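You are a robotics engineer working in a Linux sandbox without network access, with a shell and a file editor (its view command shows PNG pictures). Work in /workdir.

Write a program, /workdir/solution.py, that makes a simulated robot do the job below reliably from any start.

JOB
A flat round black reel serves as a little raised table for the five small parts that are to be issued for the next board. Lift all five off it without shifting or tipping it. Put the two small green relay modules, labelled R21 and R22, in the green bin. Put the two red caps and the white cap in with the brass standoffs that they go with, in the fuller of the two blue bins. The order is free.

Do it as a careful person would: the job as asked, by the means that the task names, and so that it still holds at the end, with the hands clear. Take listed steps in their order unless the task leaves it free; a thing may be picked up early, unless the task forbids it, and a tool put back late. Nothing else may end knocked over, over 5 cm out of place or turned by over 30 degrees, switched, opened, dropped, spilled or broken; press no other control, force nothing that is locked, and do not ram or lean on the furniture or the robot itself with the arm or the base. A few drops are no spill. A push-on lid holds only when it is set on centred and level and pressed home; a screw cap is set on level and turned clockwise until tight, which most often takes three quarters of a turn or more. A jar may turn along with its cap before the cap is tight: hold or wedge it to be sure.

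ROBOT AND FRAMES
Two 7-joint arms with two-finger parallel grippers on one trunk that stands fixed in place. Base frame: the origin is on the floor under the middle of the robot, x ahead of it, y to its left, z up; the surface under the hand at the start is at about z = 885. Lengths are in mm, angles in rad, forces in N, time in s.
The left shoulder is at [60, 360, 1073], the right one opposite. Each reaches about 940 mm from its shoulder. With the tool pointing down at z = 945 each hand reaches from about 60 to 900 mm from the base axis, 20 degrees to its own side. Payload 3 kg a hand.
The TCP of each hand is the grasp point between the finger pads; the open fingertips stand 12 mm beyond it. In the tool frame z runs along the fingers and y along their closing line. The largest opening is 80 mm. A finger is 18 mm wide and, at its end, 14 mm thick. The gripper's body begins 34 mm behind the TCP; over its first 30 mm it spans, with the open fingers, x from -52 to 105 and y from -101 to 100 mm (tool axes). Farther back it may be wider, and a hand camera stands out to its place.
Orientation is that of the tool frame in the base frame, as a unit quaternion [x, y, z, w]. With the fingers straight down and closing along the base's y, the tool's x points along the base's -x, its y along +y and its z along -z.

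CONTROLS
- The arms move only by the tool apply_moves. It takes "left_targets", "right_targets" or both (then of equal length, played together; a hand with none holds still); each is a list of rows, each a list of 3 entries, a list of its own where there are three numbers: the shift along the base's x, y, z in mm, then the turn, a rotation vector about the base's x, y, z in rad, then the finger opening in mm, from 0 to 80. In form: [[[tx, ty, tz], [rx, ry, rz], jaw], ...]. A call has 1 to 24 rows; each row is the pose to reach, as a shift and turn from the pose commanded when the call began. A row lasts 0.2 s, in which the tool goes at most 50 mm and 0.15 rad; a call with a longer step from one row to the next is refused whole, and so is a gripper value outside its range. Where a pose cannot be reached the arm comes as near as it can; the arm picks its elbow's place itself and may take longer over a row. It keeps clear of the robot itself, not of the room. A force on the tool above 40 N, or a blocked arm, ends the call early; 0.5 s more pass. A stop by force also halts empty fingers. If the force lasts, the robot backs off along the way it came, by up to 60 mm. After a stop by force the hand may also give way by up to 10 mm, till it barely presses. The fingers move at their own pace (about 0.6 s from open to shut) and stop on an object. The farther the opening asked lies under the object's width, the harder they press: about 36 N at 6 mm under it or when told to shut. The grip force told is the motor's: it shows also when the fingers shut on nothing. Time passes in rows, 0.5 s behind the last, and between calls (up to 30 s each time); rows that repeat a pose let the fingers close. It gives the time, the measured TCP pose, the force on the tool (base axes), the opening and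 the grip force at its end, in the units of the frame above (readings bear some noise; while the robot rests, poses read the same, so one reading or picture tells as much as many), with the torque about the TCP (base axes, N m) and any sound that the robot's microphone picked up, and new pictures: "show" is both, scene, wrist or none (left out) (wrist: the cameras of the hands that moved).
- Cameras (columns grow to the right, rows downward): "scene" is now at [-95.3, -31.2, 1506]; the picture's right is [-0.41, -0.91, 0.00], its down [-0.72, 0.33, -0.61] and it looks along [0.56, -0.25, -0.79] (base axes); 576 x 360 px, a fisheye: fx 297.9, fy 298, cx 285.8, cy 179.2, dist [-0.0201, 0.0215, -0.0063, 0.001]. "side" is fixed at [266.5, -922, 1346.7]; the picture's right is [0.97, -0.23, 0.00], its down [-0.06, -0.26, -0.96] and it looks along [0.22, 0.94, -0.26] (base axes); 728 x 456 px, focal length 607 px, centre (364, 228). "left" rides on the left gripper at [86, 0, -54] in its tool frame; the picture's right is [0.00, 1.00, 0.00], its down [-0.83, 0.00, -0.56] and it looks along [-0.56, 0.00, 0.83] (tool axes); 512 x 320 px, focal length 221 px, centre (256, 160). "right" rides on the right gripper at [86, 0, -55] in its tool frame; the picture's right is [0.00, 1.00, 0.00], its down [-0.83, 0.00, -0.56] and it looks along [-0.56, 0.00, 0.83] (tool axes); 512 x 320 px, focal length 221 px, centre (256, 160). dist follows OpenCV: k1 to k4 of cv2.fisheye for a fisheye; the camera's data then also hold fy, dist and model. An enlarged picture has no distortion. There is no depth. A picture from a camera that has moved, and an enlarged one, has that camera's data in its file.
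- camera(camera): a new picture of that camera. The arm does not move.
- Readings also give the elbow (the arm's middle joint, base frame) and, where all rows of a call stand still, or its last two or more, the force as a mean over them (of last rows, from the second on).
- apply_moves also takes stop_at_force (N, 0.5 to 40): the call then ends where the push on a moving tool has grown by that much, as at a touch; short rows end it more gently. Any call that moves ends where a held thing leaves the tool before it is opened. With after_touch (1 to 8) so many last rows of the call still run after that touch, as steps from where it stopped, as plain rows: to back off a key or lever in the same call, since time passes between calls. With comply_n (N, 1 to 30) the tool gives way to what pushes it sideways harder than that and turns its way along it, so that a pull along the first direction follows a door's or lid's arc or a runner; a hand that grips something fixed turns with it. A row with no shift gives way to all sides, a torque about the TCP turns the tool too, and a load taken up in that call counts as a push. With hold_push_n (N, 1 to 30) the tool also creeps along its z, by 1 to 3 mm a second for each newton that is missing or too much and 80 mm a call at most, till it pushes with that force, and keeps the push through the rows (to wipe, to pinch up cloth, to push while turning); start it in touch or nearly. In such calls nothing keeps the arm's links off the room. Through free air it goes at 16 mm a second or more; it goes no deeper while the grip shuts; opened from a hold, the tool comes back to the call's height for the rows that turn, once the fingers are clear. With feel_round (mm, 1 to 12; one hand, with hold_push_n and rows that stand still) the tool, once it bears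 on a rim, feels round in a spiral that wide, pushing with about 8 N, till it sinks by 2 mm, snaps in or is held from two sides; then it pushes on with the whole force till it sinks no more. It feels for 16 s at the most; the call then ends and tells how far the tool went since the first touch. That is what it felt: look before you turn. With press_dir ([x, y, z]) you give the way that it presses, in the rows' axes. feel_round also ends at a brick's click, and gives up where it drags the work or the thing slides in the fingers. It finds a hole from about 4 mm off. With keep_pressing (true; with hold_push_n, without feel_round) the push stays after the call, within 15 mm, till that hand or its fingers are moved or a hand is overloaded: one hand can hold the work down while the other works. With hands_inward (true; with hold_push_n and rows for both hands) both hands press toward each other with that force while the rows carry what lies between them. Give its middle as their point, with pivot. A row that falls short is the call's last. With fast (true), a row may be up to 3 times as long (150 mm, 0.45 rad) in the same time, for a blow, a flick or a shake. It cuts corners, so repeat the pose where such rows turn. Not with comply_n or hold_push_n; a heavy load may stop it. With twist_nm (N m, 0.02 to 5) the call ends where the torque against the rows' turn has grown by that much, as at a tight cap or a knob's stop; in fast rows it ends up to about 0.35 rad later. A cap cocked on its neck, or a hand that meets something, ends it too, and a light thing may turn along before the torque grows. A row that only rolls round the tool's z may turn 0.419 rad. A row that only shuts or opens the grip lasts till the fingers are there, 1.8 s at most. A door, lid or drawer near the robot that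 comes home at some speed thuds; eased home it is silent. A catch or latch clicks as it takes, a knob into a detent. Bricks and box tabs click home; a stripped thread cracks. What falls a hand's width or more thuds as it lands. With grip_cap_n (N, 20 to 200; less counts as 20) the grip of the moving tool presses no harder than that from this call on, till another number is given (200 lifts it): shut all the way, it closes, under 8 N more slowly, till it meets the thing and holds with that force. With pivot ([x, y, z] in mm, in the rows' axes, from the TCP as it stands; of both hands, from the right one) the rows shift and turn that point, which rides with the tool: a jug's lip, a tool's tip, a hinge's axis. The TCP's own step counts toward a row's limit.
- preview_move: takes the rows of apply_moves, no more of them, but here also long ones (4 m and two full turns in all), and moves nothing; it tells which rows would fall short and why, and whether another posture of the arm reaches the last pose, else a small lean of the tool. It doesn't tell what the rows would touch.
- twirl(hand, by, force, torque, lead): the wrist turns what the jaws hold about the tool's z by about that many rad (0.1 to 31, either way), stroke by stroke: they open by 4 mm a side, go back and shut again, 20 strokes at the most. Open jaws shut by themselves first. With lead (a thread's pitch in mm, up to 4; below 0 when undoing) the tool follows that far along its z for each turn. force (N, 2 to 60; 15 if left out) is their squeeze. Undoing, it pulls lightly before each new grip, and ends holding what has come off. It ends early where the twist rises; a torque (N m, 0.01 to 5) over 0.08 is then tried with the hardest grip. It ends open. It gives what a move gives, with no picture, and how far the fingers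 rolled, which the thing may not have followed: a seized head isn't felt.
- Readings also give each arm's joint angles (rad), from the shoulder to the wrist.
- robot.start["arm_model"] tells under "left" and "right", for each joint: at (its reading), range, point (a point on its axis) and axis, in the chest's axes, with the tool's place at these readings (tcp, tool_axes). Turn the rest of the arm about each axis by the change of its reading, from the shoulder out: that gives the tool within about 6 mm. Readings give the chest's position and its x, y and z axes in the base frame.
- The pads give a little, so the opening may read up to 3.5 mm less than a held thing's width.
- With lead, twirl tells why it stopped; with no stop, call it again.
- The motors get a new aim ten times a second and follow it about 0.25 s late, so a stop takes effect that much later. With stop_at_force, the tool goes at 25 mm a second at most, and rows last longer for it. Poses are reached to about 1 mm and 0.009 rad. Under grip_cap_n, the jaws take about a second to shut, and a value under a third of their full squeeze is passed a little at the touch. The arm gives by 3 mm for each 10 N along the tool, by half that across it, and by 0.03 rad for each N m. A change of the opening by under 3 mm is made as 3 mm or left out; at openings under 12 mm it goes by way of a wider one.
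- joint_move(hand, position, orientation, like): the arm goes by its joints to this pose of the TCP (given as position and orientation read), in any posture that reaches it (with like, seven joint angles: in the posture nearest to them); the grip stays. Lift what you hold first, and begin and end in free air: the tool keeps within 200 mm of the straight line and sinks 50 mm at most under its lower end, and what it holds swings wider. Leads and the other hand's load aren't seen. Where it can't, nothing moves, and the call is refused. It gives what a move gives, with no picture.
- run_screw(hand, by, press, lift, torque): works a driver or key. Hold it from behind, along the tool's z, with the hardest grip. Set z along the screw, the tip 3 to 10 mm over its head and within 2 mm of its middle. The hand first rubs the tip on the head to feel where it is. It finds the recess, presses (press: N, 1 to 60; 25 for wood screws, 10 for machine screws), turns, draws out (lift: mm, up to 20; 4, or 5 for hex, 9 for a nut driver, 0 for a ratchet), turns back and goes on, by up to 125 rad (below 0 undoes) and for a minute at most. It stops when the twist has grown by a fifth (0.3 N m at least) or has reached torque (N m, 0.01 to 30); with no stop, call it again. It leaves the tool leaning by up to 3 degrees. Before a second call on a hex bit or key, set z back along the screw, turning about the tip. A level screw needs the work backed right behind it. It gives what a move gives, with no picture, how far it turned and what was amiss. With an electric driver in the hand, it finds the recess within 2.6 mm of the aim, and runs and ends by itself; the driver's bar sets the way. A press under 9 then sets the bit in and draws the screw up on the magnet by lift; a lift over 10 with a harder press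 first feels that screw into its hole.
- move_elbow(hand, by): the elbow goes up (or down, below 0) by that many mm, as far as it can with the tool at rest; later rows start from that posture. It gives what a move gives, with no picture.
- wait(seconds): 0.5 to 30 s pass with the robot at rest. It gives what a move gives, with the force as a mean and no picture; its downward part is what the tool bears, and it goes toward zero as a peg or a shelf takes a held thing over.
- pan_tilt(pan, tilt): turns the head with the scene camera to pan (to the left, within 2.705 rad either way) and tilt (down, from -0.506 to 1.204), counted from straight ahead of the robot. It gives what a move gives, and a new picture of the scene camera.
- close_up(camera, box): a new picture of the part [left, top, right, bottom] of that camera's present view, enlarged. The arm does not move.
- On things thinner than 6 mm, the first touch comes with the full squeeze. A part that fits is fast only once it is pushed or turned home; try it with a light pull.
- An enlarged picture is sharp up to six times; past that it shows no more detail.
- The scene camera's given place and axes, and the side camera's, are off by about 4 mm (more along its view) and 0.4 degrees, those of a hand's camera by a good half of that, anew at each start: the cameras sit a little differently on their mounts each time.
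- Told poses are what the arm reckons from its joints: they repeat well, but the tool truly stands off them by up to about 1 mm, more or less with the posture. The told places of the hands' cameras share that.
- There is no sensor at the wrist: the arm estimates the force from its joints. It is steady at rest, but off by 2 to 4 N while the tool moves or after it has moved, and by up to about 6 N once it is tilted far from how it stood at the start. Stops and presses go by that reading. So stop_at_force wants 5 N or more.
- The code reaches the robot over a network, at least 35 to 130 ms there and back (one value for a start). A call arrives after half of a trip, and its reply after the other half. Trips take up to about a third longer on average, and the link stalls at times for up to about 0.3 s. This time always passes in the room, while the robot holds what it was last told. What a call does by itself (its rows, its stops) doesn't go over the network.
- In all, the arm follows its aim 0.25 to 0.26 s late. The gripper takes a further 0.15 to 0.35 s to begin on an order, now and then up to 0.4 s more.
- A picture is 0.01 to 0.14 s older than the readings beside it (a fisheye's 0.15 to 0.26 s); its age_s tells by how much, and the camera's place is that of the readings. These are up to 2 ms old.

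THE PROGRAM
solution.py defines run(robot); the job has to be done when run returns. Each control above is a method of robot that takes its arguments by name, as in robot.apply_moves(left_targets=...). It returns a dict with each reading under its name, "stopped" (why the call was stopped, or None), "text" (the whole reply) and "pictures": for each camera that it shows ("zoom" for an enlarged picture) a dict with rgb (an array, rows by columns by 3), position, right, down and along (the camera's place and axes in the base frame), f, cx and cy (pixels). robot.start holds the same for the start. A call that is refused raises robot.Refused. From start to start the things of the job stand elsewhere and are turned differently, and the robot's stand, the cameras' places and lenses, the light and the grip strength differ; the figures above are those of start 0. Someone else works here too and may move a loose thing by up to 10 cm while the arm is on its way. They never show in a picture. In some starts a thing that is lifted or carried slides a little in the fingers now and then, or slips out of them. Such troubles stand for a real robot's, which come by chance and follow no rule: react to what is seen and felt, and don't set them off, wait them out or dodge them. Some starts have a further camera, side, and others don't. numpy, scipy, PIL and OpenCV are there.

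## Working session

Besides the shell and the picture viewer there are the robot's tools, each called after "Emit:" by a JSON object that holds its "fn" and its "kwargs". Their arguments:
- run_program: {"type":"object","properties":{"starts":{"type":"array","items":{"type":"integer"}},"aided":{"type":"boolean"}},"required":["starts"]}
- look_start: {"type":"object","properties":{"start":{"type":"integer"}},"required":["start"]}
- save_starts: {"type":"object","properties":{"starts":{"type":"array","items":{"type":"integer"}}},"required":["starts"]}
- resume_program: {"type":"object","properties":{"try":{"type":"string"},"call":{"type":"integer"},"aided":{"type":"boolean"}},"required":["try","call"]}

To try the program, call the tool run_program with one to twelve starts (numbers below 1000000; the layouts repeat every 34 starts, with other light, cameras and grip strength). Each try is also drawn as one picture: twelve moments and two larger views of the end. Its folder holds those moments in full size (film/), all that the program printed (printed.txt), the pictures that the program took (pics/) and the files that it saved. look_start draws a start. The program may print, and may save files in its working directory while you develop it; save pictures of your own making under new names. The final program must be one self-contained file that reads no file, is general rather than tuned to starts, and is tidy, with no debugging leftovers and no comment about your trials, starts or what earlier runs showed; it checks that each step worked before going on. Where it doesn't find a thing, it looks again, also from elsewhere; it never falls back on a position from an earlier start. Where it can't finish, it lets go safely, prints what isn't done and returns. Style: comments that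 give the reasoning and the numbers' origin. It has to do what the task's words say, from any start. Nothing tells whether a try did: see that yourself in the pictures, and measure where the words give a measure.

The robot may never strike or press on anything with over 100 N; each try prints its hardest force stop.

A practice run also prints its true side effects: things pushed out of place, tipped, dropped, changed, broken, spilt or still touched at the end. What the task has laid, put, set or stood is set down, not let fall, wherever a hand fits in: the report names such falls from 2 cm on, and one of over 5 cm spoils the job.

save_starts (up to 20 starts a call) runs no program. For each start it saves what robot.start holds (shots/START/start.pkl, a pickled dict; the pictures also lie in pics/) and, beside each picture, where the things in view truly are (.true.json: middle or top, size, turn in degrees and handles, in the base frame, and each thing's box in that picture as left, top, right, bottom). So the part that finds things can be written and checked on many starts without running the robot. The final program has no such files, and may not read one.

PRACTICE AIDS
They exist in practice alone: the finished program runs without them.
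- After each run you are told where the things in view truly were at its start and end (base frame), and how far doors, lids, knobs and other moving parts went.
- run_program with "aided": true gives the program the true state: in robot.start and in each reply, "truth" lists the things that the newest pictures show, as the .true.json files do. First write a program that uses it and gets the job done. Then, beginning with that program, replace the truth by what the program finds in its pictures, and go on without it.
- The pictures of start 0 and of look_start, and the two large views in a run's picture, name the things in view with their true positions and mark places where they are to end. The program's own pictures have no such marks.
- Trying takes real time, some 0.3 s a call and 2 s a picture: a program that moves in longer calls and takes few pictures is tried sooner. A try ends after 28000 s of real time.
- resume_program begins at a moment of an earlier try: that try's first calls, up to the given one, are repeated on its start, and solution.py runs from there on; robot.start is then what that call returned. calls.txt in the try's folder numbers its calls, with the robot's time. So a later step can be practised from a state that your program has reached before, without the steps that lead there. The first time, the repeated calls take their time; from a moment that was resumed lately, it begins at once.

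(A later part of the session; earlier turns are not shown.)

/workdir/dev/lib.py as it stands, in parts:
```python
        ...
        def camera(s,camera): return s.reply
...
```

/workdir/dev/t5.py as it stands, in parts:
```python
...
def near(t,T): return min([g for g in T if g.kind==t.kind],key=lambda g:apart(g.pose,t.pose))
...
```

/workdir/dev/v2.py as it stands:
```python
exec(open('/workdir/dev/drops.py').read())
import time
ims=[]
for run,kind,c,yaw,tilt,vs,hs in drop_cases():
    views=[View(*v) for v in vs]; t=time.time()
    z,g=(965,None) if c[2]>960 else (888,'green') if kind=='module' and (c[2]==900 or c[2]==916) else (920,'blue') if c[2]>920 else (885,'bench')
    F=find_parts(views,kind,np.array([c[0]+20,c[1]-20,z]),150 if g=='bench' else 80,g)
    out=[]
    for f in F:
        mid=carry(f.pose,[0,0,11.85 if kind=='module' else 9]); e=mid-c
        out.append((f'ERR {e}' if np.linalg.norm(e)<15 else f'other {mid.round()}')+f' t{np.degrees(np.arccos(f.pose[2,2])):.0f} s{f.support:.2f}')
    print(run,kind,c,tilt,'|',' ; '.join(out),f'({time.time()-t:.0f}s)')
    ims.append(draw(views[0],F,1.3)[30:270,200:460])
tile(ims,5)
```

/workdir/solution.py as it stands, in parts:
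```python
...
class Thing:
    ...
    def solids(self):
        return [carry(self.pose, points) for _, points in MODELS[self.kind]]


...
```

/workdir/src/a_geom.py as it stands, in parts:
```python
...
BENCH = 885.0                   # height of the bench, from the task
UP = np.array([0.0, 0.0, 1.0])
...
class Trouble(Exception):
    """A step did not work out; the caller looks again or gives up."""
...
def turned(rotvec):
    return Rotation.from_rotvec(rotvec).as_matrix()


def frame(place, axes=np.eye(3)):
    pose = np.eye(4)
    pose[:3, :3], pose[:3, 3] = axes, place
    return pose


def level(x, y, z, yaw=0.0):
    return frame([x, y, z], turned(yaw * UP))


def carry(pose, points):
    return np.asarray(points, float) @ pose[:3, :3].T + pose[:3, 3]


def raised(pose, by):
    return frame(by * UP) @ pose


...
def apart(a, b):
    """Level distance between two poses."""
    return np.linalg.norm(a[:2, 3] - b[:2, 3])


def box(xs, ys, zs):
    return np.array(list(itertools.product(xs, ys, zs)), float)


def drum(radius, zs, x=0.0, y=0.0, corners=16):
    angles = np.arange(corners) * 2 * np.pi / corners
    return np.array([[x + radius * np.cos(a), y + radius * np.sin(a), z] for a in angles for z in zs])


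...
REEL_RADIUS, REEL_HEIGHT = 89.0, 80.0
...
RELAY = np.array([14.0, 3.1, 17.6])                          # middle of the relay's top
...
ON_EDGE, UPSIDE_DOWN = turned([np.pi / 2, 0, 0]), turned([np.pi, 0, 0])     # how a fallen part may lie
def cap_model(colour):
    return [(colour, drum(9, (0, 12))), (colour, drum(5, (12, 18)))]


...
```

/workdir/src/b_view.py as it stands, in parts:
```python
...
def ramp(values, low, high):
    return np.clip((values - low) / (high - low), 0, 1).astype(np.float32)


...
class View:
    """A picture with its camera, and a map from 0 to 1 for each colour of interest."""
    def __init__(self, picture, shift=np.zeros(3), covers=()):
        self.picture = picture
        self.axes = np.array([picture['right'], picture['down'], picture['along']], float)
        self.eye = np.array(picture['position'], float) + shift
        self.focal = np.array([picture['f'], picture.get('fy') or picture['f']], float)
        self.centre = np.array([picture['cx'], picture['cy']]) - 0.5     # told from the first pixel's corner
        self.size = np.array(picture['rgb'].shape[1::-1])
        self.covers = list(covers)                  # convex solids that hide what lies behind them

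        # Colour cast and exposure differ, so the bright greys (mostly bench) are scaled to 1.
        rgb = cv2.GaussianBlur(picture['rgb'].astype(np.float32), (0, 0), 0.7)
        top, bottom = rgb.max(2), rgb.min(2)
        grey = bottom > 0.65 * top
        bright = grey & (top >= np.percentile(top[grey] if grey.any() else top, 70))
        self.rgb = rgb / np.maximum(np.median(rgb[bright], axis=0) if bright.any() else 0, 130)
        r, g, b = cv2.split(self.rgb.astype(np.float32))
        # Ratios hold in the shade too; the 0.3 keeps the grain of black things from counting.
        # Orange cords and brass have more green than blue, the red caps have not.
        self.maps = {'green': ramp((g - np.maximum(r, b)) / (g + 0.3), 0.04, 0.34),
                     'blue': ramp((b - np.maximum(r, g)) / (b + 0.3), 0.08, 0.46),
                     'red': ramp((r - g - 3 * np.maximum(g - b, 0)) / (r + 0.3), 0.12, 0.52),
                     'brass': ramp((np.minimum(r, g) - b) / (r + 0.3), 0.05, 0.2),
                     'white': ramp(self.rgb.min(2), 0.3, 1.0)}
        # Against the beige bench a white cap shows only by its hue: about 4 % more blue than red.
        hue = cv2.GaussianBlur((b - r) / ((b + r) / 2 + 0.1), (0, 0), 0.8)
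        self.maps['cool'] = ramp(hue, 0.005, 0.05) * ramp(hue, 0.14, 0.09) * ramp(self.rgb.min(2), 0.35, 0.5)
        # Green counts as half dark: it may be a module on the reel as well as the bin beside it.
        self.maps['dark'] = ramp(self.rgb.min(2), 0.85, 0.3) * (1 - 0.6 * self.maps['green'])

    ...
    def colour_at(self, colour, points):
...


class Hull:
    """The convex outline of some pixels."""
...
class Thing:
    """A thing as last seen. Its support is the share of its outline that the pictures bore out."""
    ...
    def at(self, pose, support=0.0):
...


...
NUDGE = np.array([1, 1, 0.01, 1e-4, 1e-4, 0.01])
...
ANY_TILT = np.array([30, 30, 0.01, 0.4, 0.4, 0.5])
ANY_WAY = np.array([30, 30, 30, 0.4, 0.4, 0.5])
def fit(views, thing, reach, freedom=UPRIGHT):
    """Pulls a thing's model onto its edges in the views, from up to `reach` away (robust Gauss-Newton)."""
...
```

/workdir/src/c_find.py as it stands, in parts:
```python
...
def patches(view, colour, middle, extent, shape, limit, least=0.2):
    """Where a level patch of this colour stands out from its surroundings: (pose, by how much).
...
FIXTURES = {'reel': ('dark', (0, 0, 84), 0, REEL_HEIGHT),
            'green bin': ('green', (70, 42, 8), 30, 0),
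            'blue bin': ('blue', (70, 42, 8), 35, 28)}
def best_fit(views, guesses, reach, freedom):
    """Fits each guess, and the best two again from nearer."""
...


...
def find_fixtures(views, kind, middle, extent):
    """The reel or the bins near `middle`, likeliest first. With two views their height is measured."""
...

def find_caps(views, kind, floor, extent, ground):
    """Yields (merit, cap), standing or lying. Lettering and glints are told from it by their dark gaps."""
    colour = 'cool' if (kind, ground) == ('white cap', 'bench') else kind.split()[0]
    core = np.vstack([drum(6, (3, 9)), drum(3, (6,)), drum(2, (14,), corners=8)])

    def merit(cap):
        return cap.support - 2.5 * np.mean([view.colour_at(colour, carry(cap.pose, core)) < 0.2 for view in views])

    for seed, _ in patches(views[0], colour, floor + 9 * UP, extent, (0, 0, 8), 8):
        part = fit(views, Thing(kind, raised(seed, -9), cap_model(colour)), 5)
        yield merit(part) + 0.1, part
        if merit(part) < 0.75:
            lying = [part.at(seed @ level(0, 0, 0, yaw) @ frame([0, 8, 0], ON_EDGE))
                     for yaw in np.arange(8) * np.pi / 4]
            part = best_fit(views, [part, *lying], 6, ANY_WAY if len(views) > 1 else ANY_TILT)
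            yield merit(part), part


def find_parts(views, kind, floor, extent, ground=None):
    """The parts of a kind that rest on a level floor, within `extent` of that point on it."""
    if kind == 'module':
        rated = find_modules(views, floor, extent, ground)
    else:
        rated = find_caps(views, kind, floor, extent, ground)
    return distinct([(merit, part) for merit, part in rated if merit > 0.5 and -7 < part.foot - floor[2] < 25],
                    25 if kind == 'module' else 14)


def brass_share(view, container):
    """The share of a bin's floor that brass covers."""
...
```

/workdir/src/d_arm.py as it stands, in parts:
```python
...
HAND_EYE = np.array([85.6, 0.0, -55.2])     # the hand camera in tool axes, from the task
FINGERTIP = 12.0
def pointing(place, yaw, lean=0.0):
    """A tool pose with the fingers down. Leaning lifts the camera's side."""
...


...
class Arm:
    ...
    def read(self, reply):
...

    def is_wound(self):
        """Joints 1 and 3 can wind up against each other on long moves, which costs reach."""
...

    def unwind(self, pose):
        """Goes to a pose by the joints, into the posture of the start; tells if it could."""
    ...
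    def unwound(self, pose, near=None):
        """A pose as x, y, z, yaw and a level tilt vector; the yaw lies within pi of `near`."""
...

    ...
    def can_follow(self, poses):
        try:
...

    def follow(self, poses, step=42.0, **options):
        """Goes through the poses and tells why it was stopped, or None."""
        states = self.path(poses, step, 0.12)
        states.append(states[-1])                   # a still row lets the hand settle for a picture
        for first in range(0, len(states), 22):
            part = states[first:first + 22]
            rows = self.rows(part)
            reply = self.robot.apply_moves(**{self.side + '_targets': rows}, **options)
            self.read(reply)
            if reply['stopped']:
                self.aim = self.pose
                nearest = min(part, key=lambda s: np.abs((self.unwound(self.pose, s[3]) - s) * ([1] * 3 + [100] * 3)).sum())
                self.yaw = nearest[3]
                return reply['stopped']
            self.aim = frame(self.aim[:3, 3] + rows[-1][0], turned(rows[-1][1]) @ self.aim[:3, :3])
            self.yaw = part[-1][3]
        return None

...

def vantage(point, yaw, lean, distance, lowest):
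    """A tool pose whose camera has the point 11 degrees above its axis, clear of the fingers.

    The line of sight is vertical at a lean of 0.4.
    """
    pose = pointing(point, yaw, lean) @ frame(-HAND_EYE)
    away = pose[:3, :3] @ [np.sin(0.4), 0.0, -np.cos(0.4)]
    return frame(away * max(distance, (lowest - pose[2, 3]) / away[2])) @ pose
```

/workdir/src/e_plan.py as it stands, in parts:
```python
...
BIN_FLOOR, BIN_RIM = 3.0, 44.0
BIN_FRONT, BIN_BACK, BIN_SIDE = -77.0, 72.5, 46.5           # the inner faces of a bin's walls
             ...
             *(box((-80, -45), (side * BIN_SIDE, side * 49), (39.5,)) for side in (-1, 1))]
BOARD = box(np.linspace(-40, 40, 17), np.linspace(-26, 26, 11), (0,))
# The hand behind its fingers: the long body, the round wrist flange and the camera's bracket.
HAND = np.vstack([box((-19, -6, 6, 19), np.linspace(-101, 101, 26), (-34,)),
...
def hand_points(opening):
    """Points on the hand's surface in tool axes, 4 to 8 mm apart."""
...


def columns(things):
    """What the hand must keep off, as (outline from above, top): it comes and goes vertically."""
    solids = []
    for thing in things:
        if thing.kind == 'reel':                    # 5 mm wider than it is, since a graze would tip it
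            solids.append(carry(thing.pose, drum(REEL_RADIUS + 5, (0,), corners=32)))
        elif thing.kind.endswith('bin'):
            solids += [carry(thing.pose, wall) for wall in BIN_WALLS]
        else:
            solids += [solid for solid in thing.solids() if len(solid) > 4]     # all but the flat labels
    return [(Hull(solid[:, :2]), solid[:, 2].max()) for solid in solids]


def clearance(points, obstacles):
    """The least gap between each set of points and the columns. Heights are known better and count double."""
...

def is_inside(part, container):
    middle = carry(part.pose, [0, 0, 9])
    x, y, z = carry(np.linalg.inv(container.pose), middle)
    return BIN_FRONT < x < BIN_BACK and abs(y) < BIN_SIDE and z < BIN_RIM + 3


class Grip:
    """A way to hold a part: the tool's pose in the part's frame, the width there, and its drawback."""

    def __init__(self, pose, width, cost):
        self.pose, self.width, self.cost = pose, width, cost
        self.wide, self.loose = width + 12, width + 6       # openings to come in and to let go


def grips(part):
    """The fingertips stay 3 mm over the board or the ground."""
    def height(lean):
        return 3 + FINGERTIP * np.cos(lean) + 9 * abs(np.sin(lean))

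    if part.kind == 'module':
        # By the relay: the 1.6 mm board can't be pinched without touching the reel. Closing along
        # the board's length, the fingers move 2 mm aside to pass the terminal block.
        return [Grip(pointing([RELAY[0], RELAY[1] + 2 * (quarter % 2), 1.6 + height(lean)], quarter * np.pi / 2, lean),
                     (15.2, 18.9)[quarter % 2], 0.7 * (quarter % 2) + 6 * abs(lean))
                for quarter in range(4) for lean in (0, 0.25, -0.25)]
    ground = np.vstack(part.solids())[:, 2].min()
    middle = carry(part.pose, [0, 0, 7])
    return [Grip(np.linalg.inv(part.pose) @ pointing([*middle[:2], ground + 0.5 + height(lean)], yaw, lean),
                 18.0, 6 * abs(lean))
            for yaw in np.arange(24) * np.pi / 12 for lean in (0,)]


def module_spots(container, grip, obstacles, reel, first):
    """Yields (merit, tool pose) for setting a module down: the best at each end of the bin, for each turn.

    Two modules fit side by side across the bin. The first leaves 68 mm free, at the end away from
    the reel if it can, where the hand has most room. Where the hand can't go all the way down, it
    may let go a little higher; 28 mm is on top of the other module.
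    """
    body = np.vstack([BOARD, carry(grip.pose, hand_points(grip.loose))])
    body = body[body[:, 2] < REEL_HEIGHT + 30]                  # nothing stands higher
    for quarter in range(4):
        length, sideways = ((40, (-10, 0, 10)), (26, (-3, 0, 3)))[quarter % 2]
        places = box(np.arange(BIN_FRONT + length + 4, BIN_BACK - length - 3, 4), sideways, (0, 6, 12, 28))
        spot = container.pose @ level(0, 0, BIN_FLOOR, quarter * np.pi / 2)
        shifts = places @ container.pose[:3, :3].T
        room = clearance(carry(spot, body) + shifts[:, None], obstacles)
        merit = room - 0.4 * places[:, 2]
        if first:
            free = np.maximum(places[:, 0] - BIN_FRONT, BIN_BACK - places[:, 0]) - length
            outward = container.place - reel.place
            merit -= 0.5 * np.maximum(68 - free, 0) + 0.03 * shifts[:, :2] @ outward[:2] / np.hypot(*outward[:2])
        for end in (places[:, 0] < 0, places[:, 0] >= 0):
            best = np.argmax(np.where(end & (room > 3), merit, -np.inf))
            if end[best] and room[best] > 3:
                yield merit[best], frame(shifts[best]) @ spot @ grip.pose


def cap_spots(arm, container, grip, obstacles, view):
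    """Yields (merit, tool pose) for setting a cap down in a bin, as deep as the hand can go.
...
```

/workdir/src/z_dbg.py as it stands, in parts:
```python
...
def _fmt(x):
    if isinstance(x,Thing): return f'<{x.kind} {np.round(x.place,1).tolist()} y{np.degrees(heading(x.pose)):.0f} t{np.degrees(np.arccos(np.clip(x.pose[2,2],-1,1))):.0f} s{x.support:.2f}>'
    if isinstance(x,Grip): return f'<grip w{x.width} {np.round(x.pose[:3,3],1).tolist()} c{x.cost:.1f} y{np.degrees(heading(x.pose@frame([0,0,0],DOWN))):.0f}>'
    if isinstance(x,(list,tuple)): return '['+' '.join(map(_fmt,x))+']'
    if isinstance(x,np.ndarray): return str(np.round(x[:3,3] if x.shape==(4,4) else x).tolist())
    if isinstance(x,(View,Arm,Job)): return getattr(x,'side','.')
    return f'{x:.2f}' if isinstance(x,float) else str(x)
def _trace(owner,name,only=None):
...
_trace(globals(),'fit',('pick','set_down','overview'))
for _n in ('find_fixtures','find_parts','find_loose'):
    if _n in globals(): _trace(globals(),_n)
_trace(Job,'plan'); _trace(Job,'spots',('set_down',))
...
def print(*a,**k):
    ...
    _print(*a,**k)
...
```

```bash
cd /workdir && python3 - <<'E'
p='src/b_view.py'; s=open(p).read()
s=s.replace('''                     'brass': ramp((np.minimum(r, g) - b) / (r + 0.3), 0.05, 0.2),
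                     'white': ramp(self.rgb.min(2), 0.3, 1.0)}
''','''                     'brass': ramp((np.minimum(r, g) - b) / (r + 0.3), 0.05, 0.2)}
        self.maps['white'] = ramp(self.rgb.min(2), 0.3, 1.0) * (1 - self.maps['brass'])
''')
open(p,'w').write(s)

p='src/c_find.py'; s=open(p).read()
a=s.index('def find_caps'); b=s.index('def find_parts')
s=s[:a]+'''def find_caps(views, kind, floor, extent, ground):
    """Yields (merit, cap), standing or lying. Lettering and glints are told from it by their dark gaps."""
    # White on the bench has a soft outline; there it has to stand out as a clean patch instead.
    faint = (kind, ground) == ('white cap', 'bench')
    colour, contrast, allowance = ('cool', 0.62, 0.25) if faint else (kind.split()[0], 0.2, 0.0)
    core = np.vstack([drum(6, (3, 9)), drum(3, (6,)), drum(2, (14,), corners=8)])

    def merit(cap):
        gaps = np.mean([view.colour_at(colour, carry(cap.pose, core)) < 0.2 for view in views])
        return cap.support - 2.5 * gaps + allowance

    for seed, _ in patches(views[0], colour, floor + 9 * UP, extent, (0, 0, 8), 8, contrast):
        part = fit(views, Thing(kind, raised(seed, -9), cap_model(colour)), 5)
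        yield merit(part) + 0.1, part
        if merit(part) < 0.75:
            lying = [part.at(seed @ level(0, 0, 0, yaw) @ frame([0, 8, 0], ON_EDGE))
                     for yaw in np.arange(8) * np.pi / 4]
            part = best_fit(views, [part, *lying], 6, ANY_WAY if len(views) > 1 else ANY_TILT)
            yield merit(part), part


'''+s[b:]
open(p,'w').write(s)

p='src/d_arm.py'; s=open(p).read()
a=s.index('def vantage(')
s=s[:a]+'''def vantage(point, yaw, slant, distance, lowest, holding):
    """A tool pose whose camera sees the point along a line that slants so far from the vertical.

    The camera's axis is 0.59 off the fingers'. The point is put 0.19 above that axis, clear of the
    fingers, or 0.36 to be clear of what they hold.
    """
    sight = 0.23 if holding else 0.4
    pose = pointing(point, yaw, sight + slant) @ frame(-HAND_EYE)
    away = pose[:3, :3] @ [np.sin(sight), 0.0, -np.cos(sight)]
    return frame(away * max(distance, (lowest - pose[2, 3]) / away[2])) @ pose
'''
s=s.replace('''                nearest = min(part, key=lambda s: np.abs((self.unwound(self.pose, s[3]) - s) * ([1] * 3 + [100] * 3)).sum())
                self.yaw = nearest[3]
''','''                misses = [np.abs(self.unwound(self.pose, state[3]) - state) for state in part]
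                self.yaw = part[np.argmin(np.dot(misses, [1, 1, 1, 100, 100, 100]))][3]      # where it got to
''')
open(p,'w').write(s)

p='src/e_plan.py'; s=open(p).read()
s=s.replace("BOARD = box(np.linspace(-40, 40, 17), np.linspace(-26, 26, 11), (0,))\n","MODULE_BULK = box(np.linspace(-40, 40, 17), np.linspace(-26, 26, 11), (0, 23.7))\n")
s=s.replace("thing.solids()","thing.solids")
a=s.index('def is_inside'); b=s.index('def module_spots')
s=s[:a]+'''def is_inside(part, container):
    x, y, z = carry(np.linalg.inv(container.pose), part.middle)
    return BIN_FRONT < x < BIN_BACK and abs(y) < BIN_SIDE and z < BIN_RIM + 3


def is_on_board(part, module):
    return np.all(np.abs(carry(np.linalg.inv(module.pose), part.middle)[:2]) < [43, 29])


class Grip:
    """A way to hold a part: the tool's pose in the part's frame, the width there, and its drawback.

    The stance is the part's pose on a level floor, as it will be set down.
    """

    def __init__(self, pose, width, cost, stance=np.eye(4)):
        self.pose, self.width, self.cost, self.stance = pose, width, cost, stance
        self.wide, self.loose = width + 12, width + 6       # openings to come in and to let go


def grips(part):
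    """Yields the ways to hold a part. Large leans reach what has fallen beside the reel."""
    def height(lean):                               # the fingertips stay 3 mm over the board or the ground
        return 3 + FINGERTIP * np.cos(lean) + 9 * abs(np.sin(lean))

    leans = (0, 0.25, -0.25, 0.5, 0.75)
    if part.kind != 'module':
        for yaw, lean in itertools.product(np.arange(24) * np.pi / 12, leans):
            tool = pointing([*part.middle[:2], part.foot + 0.5 + height(lean)], yaw, lean)
            yield Grip(np.linalg.inv(part.pose) @ tool, 18.0, 6 * abs(lean))
        return
    # By the relay: the 1.6 mm board can't be pinched without touching the reel. Closing along
    # the board's length, the fingers move 2 mm aside to pass the terminal block.
    for quarter, lean in itertools.product(range(4), leans):
        along = quarter % 2
        tool = pointing([RELAY[0], RELAY[1] + 2 * along, 1.6 + height(lean)], quarter * np.pi / 2, lean)
        yield Grip(tool, (15.2, 18.9)[along], 0.7 * along + 6 * abs(lean))
    # Fallen on its back it is taken across the board, and on its edge by relay and board together.
    on_back, on_edge = frame([0, 0, 23.7], UPSIDE_DOWN), frame([0, 12, 26], ON_EDGE)
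    for yaw, lean in itertools.product((0, np.pi), leans):
        tool = pointing([RELAY[0], 12 - RELAY[2] / 2, 35], yaw, lean)
        yield Grip(np.linalg.inv(on_edge) @ tool, RELAY[2], 6 * abs(lean), on_edge)
        for x, roll in itertools.product((-20, 0, 20), (-0.2, 0, 0.2)):
            tool = frame([x, 0, 26.7], turned([roll, 0, 0])) @ pointing([0, 0, 0], yaw, lean)
            yield Grip(np.linalg.inv(on_back) @ tool, 52.0, 6 * abs(lean) + 0.05 * abs(x), on_back)


'''+s[b:]
s=s.replace("np.vstack([BOARD, carry(grip.pose, hand_points(grip.loose))])","carry(grip.stance, np.vstack([MODULE_BULK, carry(grip.pose, hand_points(grip.loose))]))")
s=s.replace("frame(shifts[best]) @ spot @ grip.pose","frame(shifts[best]) @ spot @ grip.stance @ grip.pose")
open(p,'w').write(s)
E
cat > src/f_job.py <<'E'


# ---------------------------------------------------------------- the job

WANTED = {'module': 2, 'red cap': 2, 'white cap': 1}        # modules first: that frees room round the caps
BIN_OF = {'module': 'green bin', 'red cap': 'blue bin', 'white cap': 'blue bin'}
CRUISE = BENCH + REEL_HEIGHT + 75       # a held module then passes 34 mm over the tallest part on the reel
TOUCH = 6                               # N; the force reading wanders by up to 4 N in motion
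PATIENCE = 8                            # so many steps may go wrong before the job is given up


class Job:
    def __init__(self, robot):
        self.robot = robot
        self.arms = [Arm(robot, 'right'), Arm(robot, 'left')]
        self.arm = self.arms[0]         # the arm at work; the other one stays parked
        self.held = None                # (part, grip) while something is in the fingers
        self.fixtures = {}              # reel, green bin, (fuller) blue bin and spare bin
        self.heap_view = None           # the last view into the blue bin
        self.contents = {kind: [] for kind in WANTED}       # what was put or seen in the bins
        self.lifted = dict.fromkeys(WANTED, 0)
        self.counted = dict.fromkeys(WANTED, 0)             # the most that one look has shown in its bin
        self.slips = []                 # places where a part left the fingers, not yet searched
        self.blocked = []               # tool poses at which the hand touched something unforeseen

    # ------------------------------------------------------------ moving

    def move(self, poses, step=42.0, **options):
        """Moves the arm at work and tells if it touched. Any stop that wasn't asked for is trouble."""
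        stopped = self.arm.follow(poses, step, **options)
        if self.held and self.arm.opening < 5:
            kind, self.held = self.held[0].kind, None
            self.slips.append(self.arm.pose[:3, 3])
            raise Trouble(f'the {kind} slipped out of the fingers')
        if stopped and 'stop_at_force' not in options:
            raise Trouble(f'the arm was stopped: {stopped}')
        if not stopped and np.linalg.norm(self.arm.pose[:3, 3] - poses[-1][:3, 3]) > 6:
            raise Trouble('the arm fell short of its aim')
        return bool(stopped)

    def aloft(self, pose):
        """The pose at cruising height: straight above, or back along the fingers where that is too far."""
        rise = max(0.0, CRUISE - pose[2, 3])
        if self.arm.strain(raised(pose, rise)) < 0.5:
            return raised(pose, rise)
        return pose @ frame([0, 0, rise / pose[2, 2]])

    def route(self, pose):
        return [self.aloft(self.arm.pose), self.aloft(pose), pose]

    def park(self):
        """Takes the arm at work up and out to its side, and unwinds it there."""
        arm = self.arm
        x, y = arm.shoulder
        rest = pointing([x + 280, 1.8 * y, 1250], 0)
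        arm.jaw = 80.0
        if arm.can_follow(self.route(rest)):
            self.move(self.route(rest))
        else:                                       # higher first: a move by the joints may sink by 50 mm
            arm.follow([self.aloft(arm.pose), self.aloft(arm.pose) @ frame([0, 0, -90])])
        if (arm.is_wound() or apart(arm.pose, rest) > 20) and not arm.unwind(rest):
            raise Trouble('the arm could not be parked')

    def in_turn(self, options, change, limit):
        """Yields the best (merit, arm, ...) options with that arm put to work; changing arms costs merit."""
        for _ in range(min(limit, len(options))):
            options.sort(key=lambda option: option[0] - change * (option[1] is not self.arm))
            if not self.held and (options[-1][1] is not self.arm or self.arm.is_wound()):
                self.park()
                self.arm = options[-1][1]
            yield options.pop()

    # ------------------------------------------------------------ looking

    def view(self, hiding=()):
        """A picture from the hand at work. What it holds, and the things given, hide what is behind them."""
        hiding = list(hiding)
        if self.held:
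            part, grip = self.held
            hiding.append(part.at(self.arm.pose @ np.linalg.inv(grip.pose)))
        return self.arm.view([solid for thing in hiding for solid in thing.solids])

    def look(self, point, slants, distance, hiding=(), turn=0.0):
        """Views of a point from above, one for each slant, with the hand turned by about `turn`.

        For a far point the views slant more, looking outward. None come back if none can be reached.
        """
        options = []
        for arm, way, more in itertools.product([self.arm] if self.held else self.arms,
                                                np.arange(12) * np.pi / 6, (0, 0.2, 0.4, 0.6)):
            poses = [vantage(point, arm.yaw + turn + way, slant + more, distance, CRUISE, self.held)
                     for slant in slants]
            strain = max(map(arm.strain, poses))
            turning = abs(abs(arm.unwound(poses[0])[3] - arm.yaw) - turn)
            if strain < 1.2:
                options.append((-5 * strain - turning - 10 * more, arm, poses))
        for _, arm, poses in self.in_turn(options, 6, 12):
            if arm.can_follow(self.route(poses[0]) + poses[1:]):
                if not self.held:
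                    arm.jaw = 80.0
                views = []
                for pose in poses:
                    self.move(self.route(pose))
                    views.append(self.view(hiding))
                return views
        return []

    def head_views(self):
        """Wide views from the head: ahead first, then to either side."""
        for pan, tilt in ((0.0, 0.8), (0.45, 0.9), (-0.45, 0.9)):
            self.robot.pan_tilt(pan=pan, tilt=tilt)
            yield View(self.robot.camera(camera='scene')['pictures']['scene'])

    def inspect(self, kind, near, turn):
        """Finds the reel or a bin near a place with the hand camera, and notes it; tells if it did."""
        point = np.array([*near[:2], BENCH + sum(FIXTURES[kind][2:])])
        if kind == 'reel':
            views = self.look(point, (0.3, -0.4), 230, turn=turn)
        else:
            views = self.look(point, (0,), 290, [self.fixtures['reel']], turn)
        found = views and find_fixtures(views, kind, near, 160)
        if kind == 'blue bin' and found:
            if len(found) < 2:                      # the fuller one can only be told by seeing both
                return False
            found = sorted(found[:2], key=lambda container: -brass_share(views[0], container))
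            self.fixtures['spare bin'], self.heap_view = found[1], views[0]
        if found:
            self.fixtures[kind] = found[0]
        return bool(found)

    def locate(self, kind, views):
        """Takes hints from wide views until the hand camera bears one out, from one side or another."""
        for view in views:
            hints = [thing.place for thing in find_fixtures([view], kind, [550, 0], 550)[:2]]
            if kind == 'blue bin' and len(hints) == 2 and np.linalg.norm(hints[0] - hints[1]) < 200:
                hints = [np.mean(hints, 0)]
            if any(self.inspect(kind, hint, turn) for hint in hints for turn in (0.0, 1.0)):
                return
            if not self.held:
                self.park()
        raise Trouble(f'the {kind} was not found')

    def relocate(self, kind):
        """A thing that is not where it was has been moved by 10 cm at most."""
        known = [self.fixtures[name].place for name in (kind, 'spare bin')[:1 + (kind == 'blue bin')]]
        if not any(self.inspect(kind, np.mean(known, 0), turn) for turn in (0.0, 1.0)):
            self.locate(kind, self.head_views())

    def overview(self, kind, turn):
        """Views of the reel or a bin, whose pose is brought up to date. The far bin allows only one."""
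        for _ in range(2):
            thing = self.fixtures[kind]
            views = self.look(thing.place + FIXTURES[kind][2] * UP, (0,) if kind == 'blue bin' else (0.1, -0.35),
                              200, [self.fixtures['reel']] * (kind != 'reel'), turn)
            seen = fit(views, thing, 10)
            if seen.support > 0.5:
                self.fixtures[kind] = seen
                return views
            self.relocate(kind)
        raise Trouble(f'the {kind} can no longer be made out')

    def parts_on_reel(self, turn=0.0):
        """Labels and glare on a module's board can look like a white cap, so nothing there counts."""
        views, parts = self.overview('reel', turn), []
        reel = self.fixtures['reel']
        for kind, count in WANTED.items():
            modules = [part for part in parts if part.kind == 'module']
            parts += [part for part in find_parts(views, kind, reel.place, REEL_RADIUS)
                      if np.linalg.norm((part.middle - reel.place)[:2]) < REEL_RADIUS
                      and not any(is_on_board(part, module) for module in modules)][:count]
        return parts

    def parts_in_bin(self, views, name, kind):
        container = self.fixtures[name]
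        floor = container.place + {'green bin': BIN_FLOOR, 'spare bin': BIN_FLOOR + 3, 'blue bin': 15}[name] * UP
        return [part for part in find_parts(views, kind, floor, 80, container.model[0][0])
                if is_inside(part, container)]

    def count_contents(self, name, turn=0.0):
        """Looks into a bin and counts its parts. One that is hidden by another is still there."""
        views = self.overview(name, turn)
        for kind in WANTED:
            if BIN_OF[kind] == name:
                seen = self.parts_in_bin(views, name, kind)[:min(self.lifted[kind], WANTED[kind])]
                self.counted[kind] = max(self.counted[kind], len(seen))
                if len(seen) >= len(self.contents[kind]):
                    self.contents[kind] = seen
        if name == 'blue bin':
            self.heap_view = views[0]

    def missing(self, loose=()):
        """The kinds of which a part was seen neither in its bin nor among the loose ones."""
        return [kind for kind, count in WANTED.items()
                if self.counted[kind] + sum(part.kind == kind for part in loose) < count]

    def strays_near(self, place, kinds):
        """Parts of these kinds on the bench round a place, or there in a bin that isn't theirs."""
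        floor = np.array([*place[:2], BENCH])
        views = self.look(floor, (0.2, -0.3), 220, [self.fixtures['reel']])
        bins = [name for name in self.fixtures if name != 'reel']
        strays = []
        for kind in kinds if views else ():
            # The reel and the bins have the parts' colours; what lies in a bin is sought on its own floor.
            found = [part for part in find_parts(views, kind, floor, 130, 'bench')
                     if not any(is_inside(part, self.fixtures[name]) for name in bins)]
            for name in bins:
                if name != BIN_OF[kind] and np.linalg.norm((self.fixtures[name].place - floor)[:2]) < 130:
                    found += self.parts_in_bin(views, name, kind)
            strays += found[:1]
        return strays

    def search(self, loose):
        """Adds the missing parts to the loose ones, as far as they can be found.

        It looks into their bins and at the reel from another side, then where they slipped, along
        the ways to their bins, and round the reel.
        """
        for name, turn in itertools.product(('green bin', 'blue bin'), (0.0, 1.5)):
            if any(BIN_OF[kind] == name and self.lifted[kind] for kind in self.missing(loose)):
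                self.count_contents(name, turn)
        if self.missing(loose):
            loose = max(loose, self.parts_on_reel(1.5), key=len)
        kinds, reel = self.missing(loose), self.fixtures['reel'].place
        ways = [place for kind in kinds for place in np.linspace(self.fixtures[BIN_OF[kind]].place, reel, 5)[:-1]]
        places, self.slips = [*self.slips, *ways, *(reel + drum(150, (0,), corners=6))], []
        for i, place in enumerate(places if kinds else ()):
            if all(np.linalg.norm((place - earlier)[:2]) > 50 for earlier in places[:i]):
                strays = self.strays_near(place, kinds)
                if strays:
                    return strays + loose
        return loose

    # ------------------------------------------------------------ planning

    def obstacles(self, others=()):
        return columns([*self.fixtures.values(), *itertools.chain(*self.contents.values()), *others])

    def doubt(self, tool):
        """How much speaks against a tool pose for being like one at which the hand was blocked."""
        return sum(8 * max(0, abs(tool[:3, 1] @ other[:3, 1]) - 0.5)
                   for other in self.blocked if apart(tool, other) < 15)

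    def spots(self, arms, kind, grip):
        """Where these arms can set such a part down, as (merit, arm, tool pose), the best first."""
        container, obstacles, rated = self.fixtures[BIN_OF[kind]], self.obstacles(), []
        if kind == 'module':
            spots = list(module_spots(container, grip, obstacles, self.fixtures['reel'], not self.contents[kind]))
        for arm in arms:
            if kind != 'module':
                spots = cap_spots(arm, container, grip, obstacles, self.heap_view)
            rated += sorted([(merit - 4 * strain - self.doubt(tool), arm, tool) for merit, tool in spots
                             for strain in [max(arm.strain(tool), arm.strain(raised(tool, 55)))] if strain < 1.2],
                            key=by_merit)[:4]
        return sorted(rated, key=by_merit)

    def plan(self, part, others):
        """The grip that leaves most room at both ends of the way; its arm is put to work."""
        ground = (Hull(drum(300, (0,), *part.middle[:2], corners=4)[:, :2]), part.foot)
        obstacles, roomy = [*self.obstacles(others), ground], []
        for grip in grips(part):
            tool = part.pose @ grip.pose
            if tool[2, 2] < -0.65:                  # the fingers point down, within 50 degrees
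                hand = np.vstack([hand_points(grip.wide) - back * UP for back in (0, 16, 32)])
                room = clearance(carry(tool, hand), obstacles)
                if room > 2:
                    roomy.append((room - grip.cost - self.doubt(tool), grip, tool))
        options, spots = [], None
        for ease, grip, tool in sorted(roomy, key=by_merit)[:14 if part.kind == 'module' else None]:
            if spots is None or part.kind == 'module':      # a cap is round, so its grip doesn't matter there
                spots = self.spots(self.arms, part.kind, grip)
            for arm in self.arms:
                strain = max(arm.strain(tool), arm.strain(raised(tool, 60)))
                for merit, _, goal in [spot for spot in spots if spot[1] is arm and strain < 1.2][:2]:
                    turning = abs(arm.unwound(goal)[3] - arm.unwound(tool)[3])
                    options.append((ease + merit - 4 * strain - 0.3 * turning, arm, grip, goal))
        for _, arm, grip, goal in self.in_turn(options, 1.5, 20):
            tool, above = part.pose @ grip.pose, raised(goal, 55)
            if arm.can_follow([*self.route(tool), self.aloft(tool), self.aloft(above), above, goal]):
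                return grip
        return None

    # ------------------------------------------------------------ handling

    def pick(self, part, grip):
        """Comes in along the fingers with a look on the way and one at the end, grips and lifts."""
        arm = self.arm
        arm.jaw = grip.wide
        self.move(self.route(raised(part.pose @ grip.pose @ frame([0, 0, -32]), 28)))
        for back in (32, 0):
            tool = part.pose @ grip.pose
            if self.move([tool @ frame([0, 0, -back])], 5, stop_at_force=TOUCH):
                self.blocked.append(tool)
                raise Trouble(f'the hand touched something beside the {part.kind}')
            seen = fit([self.view()], part, 6)
            if seen.support < 0.35 or apart(seen.pose, part.pose) > (7 if back else 4.5):
                raise Trouble(f'the {part.kind} is not where it was')
            if back:                                # a cap's turn means nothing, and the grip keeps its own
                part = seen if part.kind == 'module' else part.at(frame(seen.middle - part.middle) @ part.pose)
        if not -4.5 < arm.grip(0) - grip.width < 4:         # the pads give by up to 3.5 mm
            arm.grip(grip.wide)
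            self.blocked.append(tool)
            raise Trouble(f'the fingers did not shut on the {part.kind}')
        self.held = part, grip
        self.lifted[part.kind] += 1
        self.move([raised(tool, 20)], 8)

    def set_down(self):
        """Takes a last look from just over the bin, goes down to a touch and lets go."""
        arm, (part, grip) = self.arm, self.held
        name = BIN_OF[part.kind]
        for _ in range(4):
            container = self.fixtures[name]
            goal = next((tool for _, _, tool in self.spots([arm], part.kind, grip)
                         if arm.can_follow([*self.route(raised(tool, 55)), tool])), None)
            if goal is None:
                break
            self.move(self.route(raised(goal, 55)), 32)
            seen = fit([self.view([self.fixtures['reel']])], container, 4, NUDGE)
            if seen.support > 0.4:
                goal = seen.pose @ np.linalg.inv(container.pose) @ goal
                self.move([raised(goal, 50)])
                touched = self.move([goal], 4, stop_at_force=TOUCH)
                # A part that has slid in the fingers, or meets the heap, touches early. Even the low
                # front rim would stop it higher, 29.5 mm over the floor.
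                there = part.at(arm.pose @ np.linalg.inv(grip.pose))
                height = there.foot - container.place[2] - BIN_FLOOR
                if not touched or height < 27 or arm.pose[2, 3] < goal[2, 3] + 5:
                    self.contents[part.kind].append(there)
                    self.let_go()
                    return
                self.blocked.append(goal)
                self.move([raised(goal, 55)], 20)
            self.relocate(name)
        raise Trouble(f'no way was found to set the {part.kind} down in the {name}')

    def let_go(self):
        grip, self.held = self.held[1], None
        self.arm.grip(grip.loose)
        self.move([raised(self.arm.pose, 15)], 8)
        self.move([raised(self.arm.pose, 40)], 20)

    def back_off(self):
        """After trouble: what is still held goes back to where it lay, and the hand rises clear."""
        if self.held:
            part, grip = self.held
            tool = raised(part.pose @ grip.pose, 3)         # it may have slid, and must not press on the reel
            self.move(self.route(raised(tool, 20)), 32)
            self.move([tool], 3, stop_at_force=TOUCH)
            self.let_go()
        if self.arm.pose[2, 3] < CRUISE - 45:
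            self.move([raised(self.arm.pose, 45)], 20)

    def transfer(self, parts):
        """Takes the first of these parts that can be gripped to its bin, and looks whether it is there."""
        for part in parts:
            grip = self.plan(part, [other for other in parts if other is not part])
            if grip:
                self.pick(part, grip)
                self.set_down()
                self.count_contents(BIN_OF[part.kind])
                return
        raise Trouble('no part can be gripped as they lie')

    def work(self):
        for self.arm in reversed(self.arms):
            self.park()
            self.view()                             # a second picture of the fingers, for the camera's place
        first = [next(self.head_views())]
        for kind in FIXTURES:
            self.locate(kind, itertools.chain(first, self.head_views()))
        for _ in range(sum(WANTED.values()) + 1 + PATIENCE):
            try:
                self.back_off()
                loose = self.parts_on_reel()
                if self.missing(loose) and (self.slips or not loose):
                    loose = self.search(loose)
                if not loose:
                    return
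                self.transfer(loose)
            except Trouble as trouble:
                print(f'Trying again: {trouble}.')


def run(robot):
    job = Job(robot)
    for step in (job.work, job.back_off, job.park):
        try:
            step()
        except (Trouble, robot.Refused) as trouble:
            print(f'Giving up: {trouble}.')
    for kind in job.missing():
        print(f'Not done: {job.counted[kind]} of {WANTED[kind]} {kind}(s) seen in the {BIN_OF[kind]}.')
    if not job.missing():
        print('Done: all five parts were seen in their bins.')
E
python3 - <<'E'
p='/workdir/src/z_dbg.py'; s=open(p).read()
s=s.replace("for _n in ('find_fixtures','find_parts','find_loose'):\n    if _n in globals(): _trace(globals(),_n)","for _n in ('find_fixtures','find_parts'): _trace(globals(),_n)\n_trace(Job,'strays_near')")
s=s.replace("np.round(x.place,1)","np.round(carry(x.pose,[0,0,{'module':11.85,'red cap':9,'white cap':9}.get(x.kind,0)]),1)")
open(p,'w').write(s)
E
./build.sh dbg; python3 dev/v4.py; python3 dev/v2.py | grep white
```

```text
1203 solution.py
(None, 'red cap') true low [0.25 0.67 0.79 0.79 0.88 0.91 0.95 0.95] 114 phantom high [-9 -9 -9 -9 -9 -9]
(None, 'white cap') true low [-9.    0.77  0.79  0.83  0.83  0.84  0.86  0.88] 60 phantom high [0.85 0.83 0.82 0.81 0.8  0.76]
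('blue', 'red cap') true low [-9.    0.75  0.75  0.79  0.81  0.85  0.85  0.85] 24 phantom high [ 0.69  0.63 -9.   -9.   -9.   -9.  ]
('blue', 'white cap') true low [0.86 0.9  1.   1.05] 4 phantom high [0.81 0.62 0.43 0.38 0.35 0.32]
start16 white cap [ 439. -142.  894.] 90.0 |  (0s)
start21 white cap [611.   0. 894.] 90.0 | ERR [-0.07 -0.67  1.96] t18 s0.71 (1s)
start22 white cap [ 572. -160.  894.] 0.0 |  (1s)
start3 white cap [250. -50. 974.] 0.0 | ERR [ 0.53 -0.49 -0.  ] t0 s0.77 (2s)
start7 white cap [554. -29. 894.] 0.0 | ERR [-0.13  2.11 -0.  ] t0 s0.59 (0s)
```

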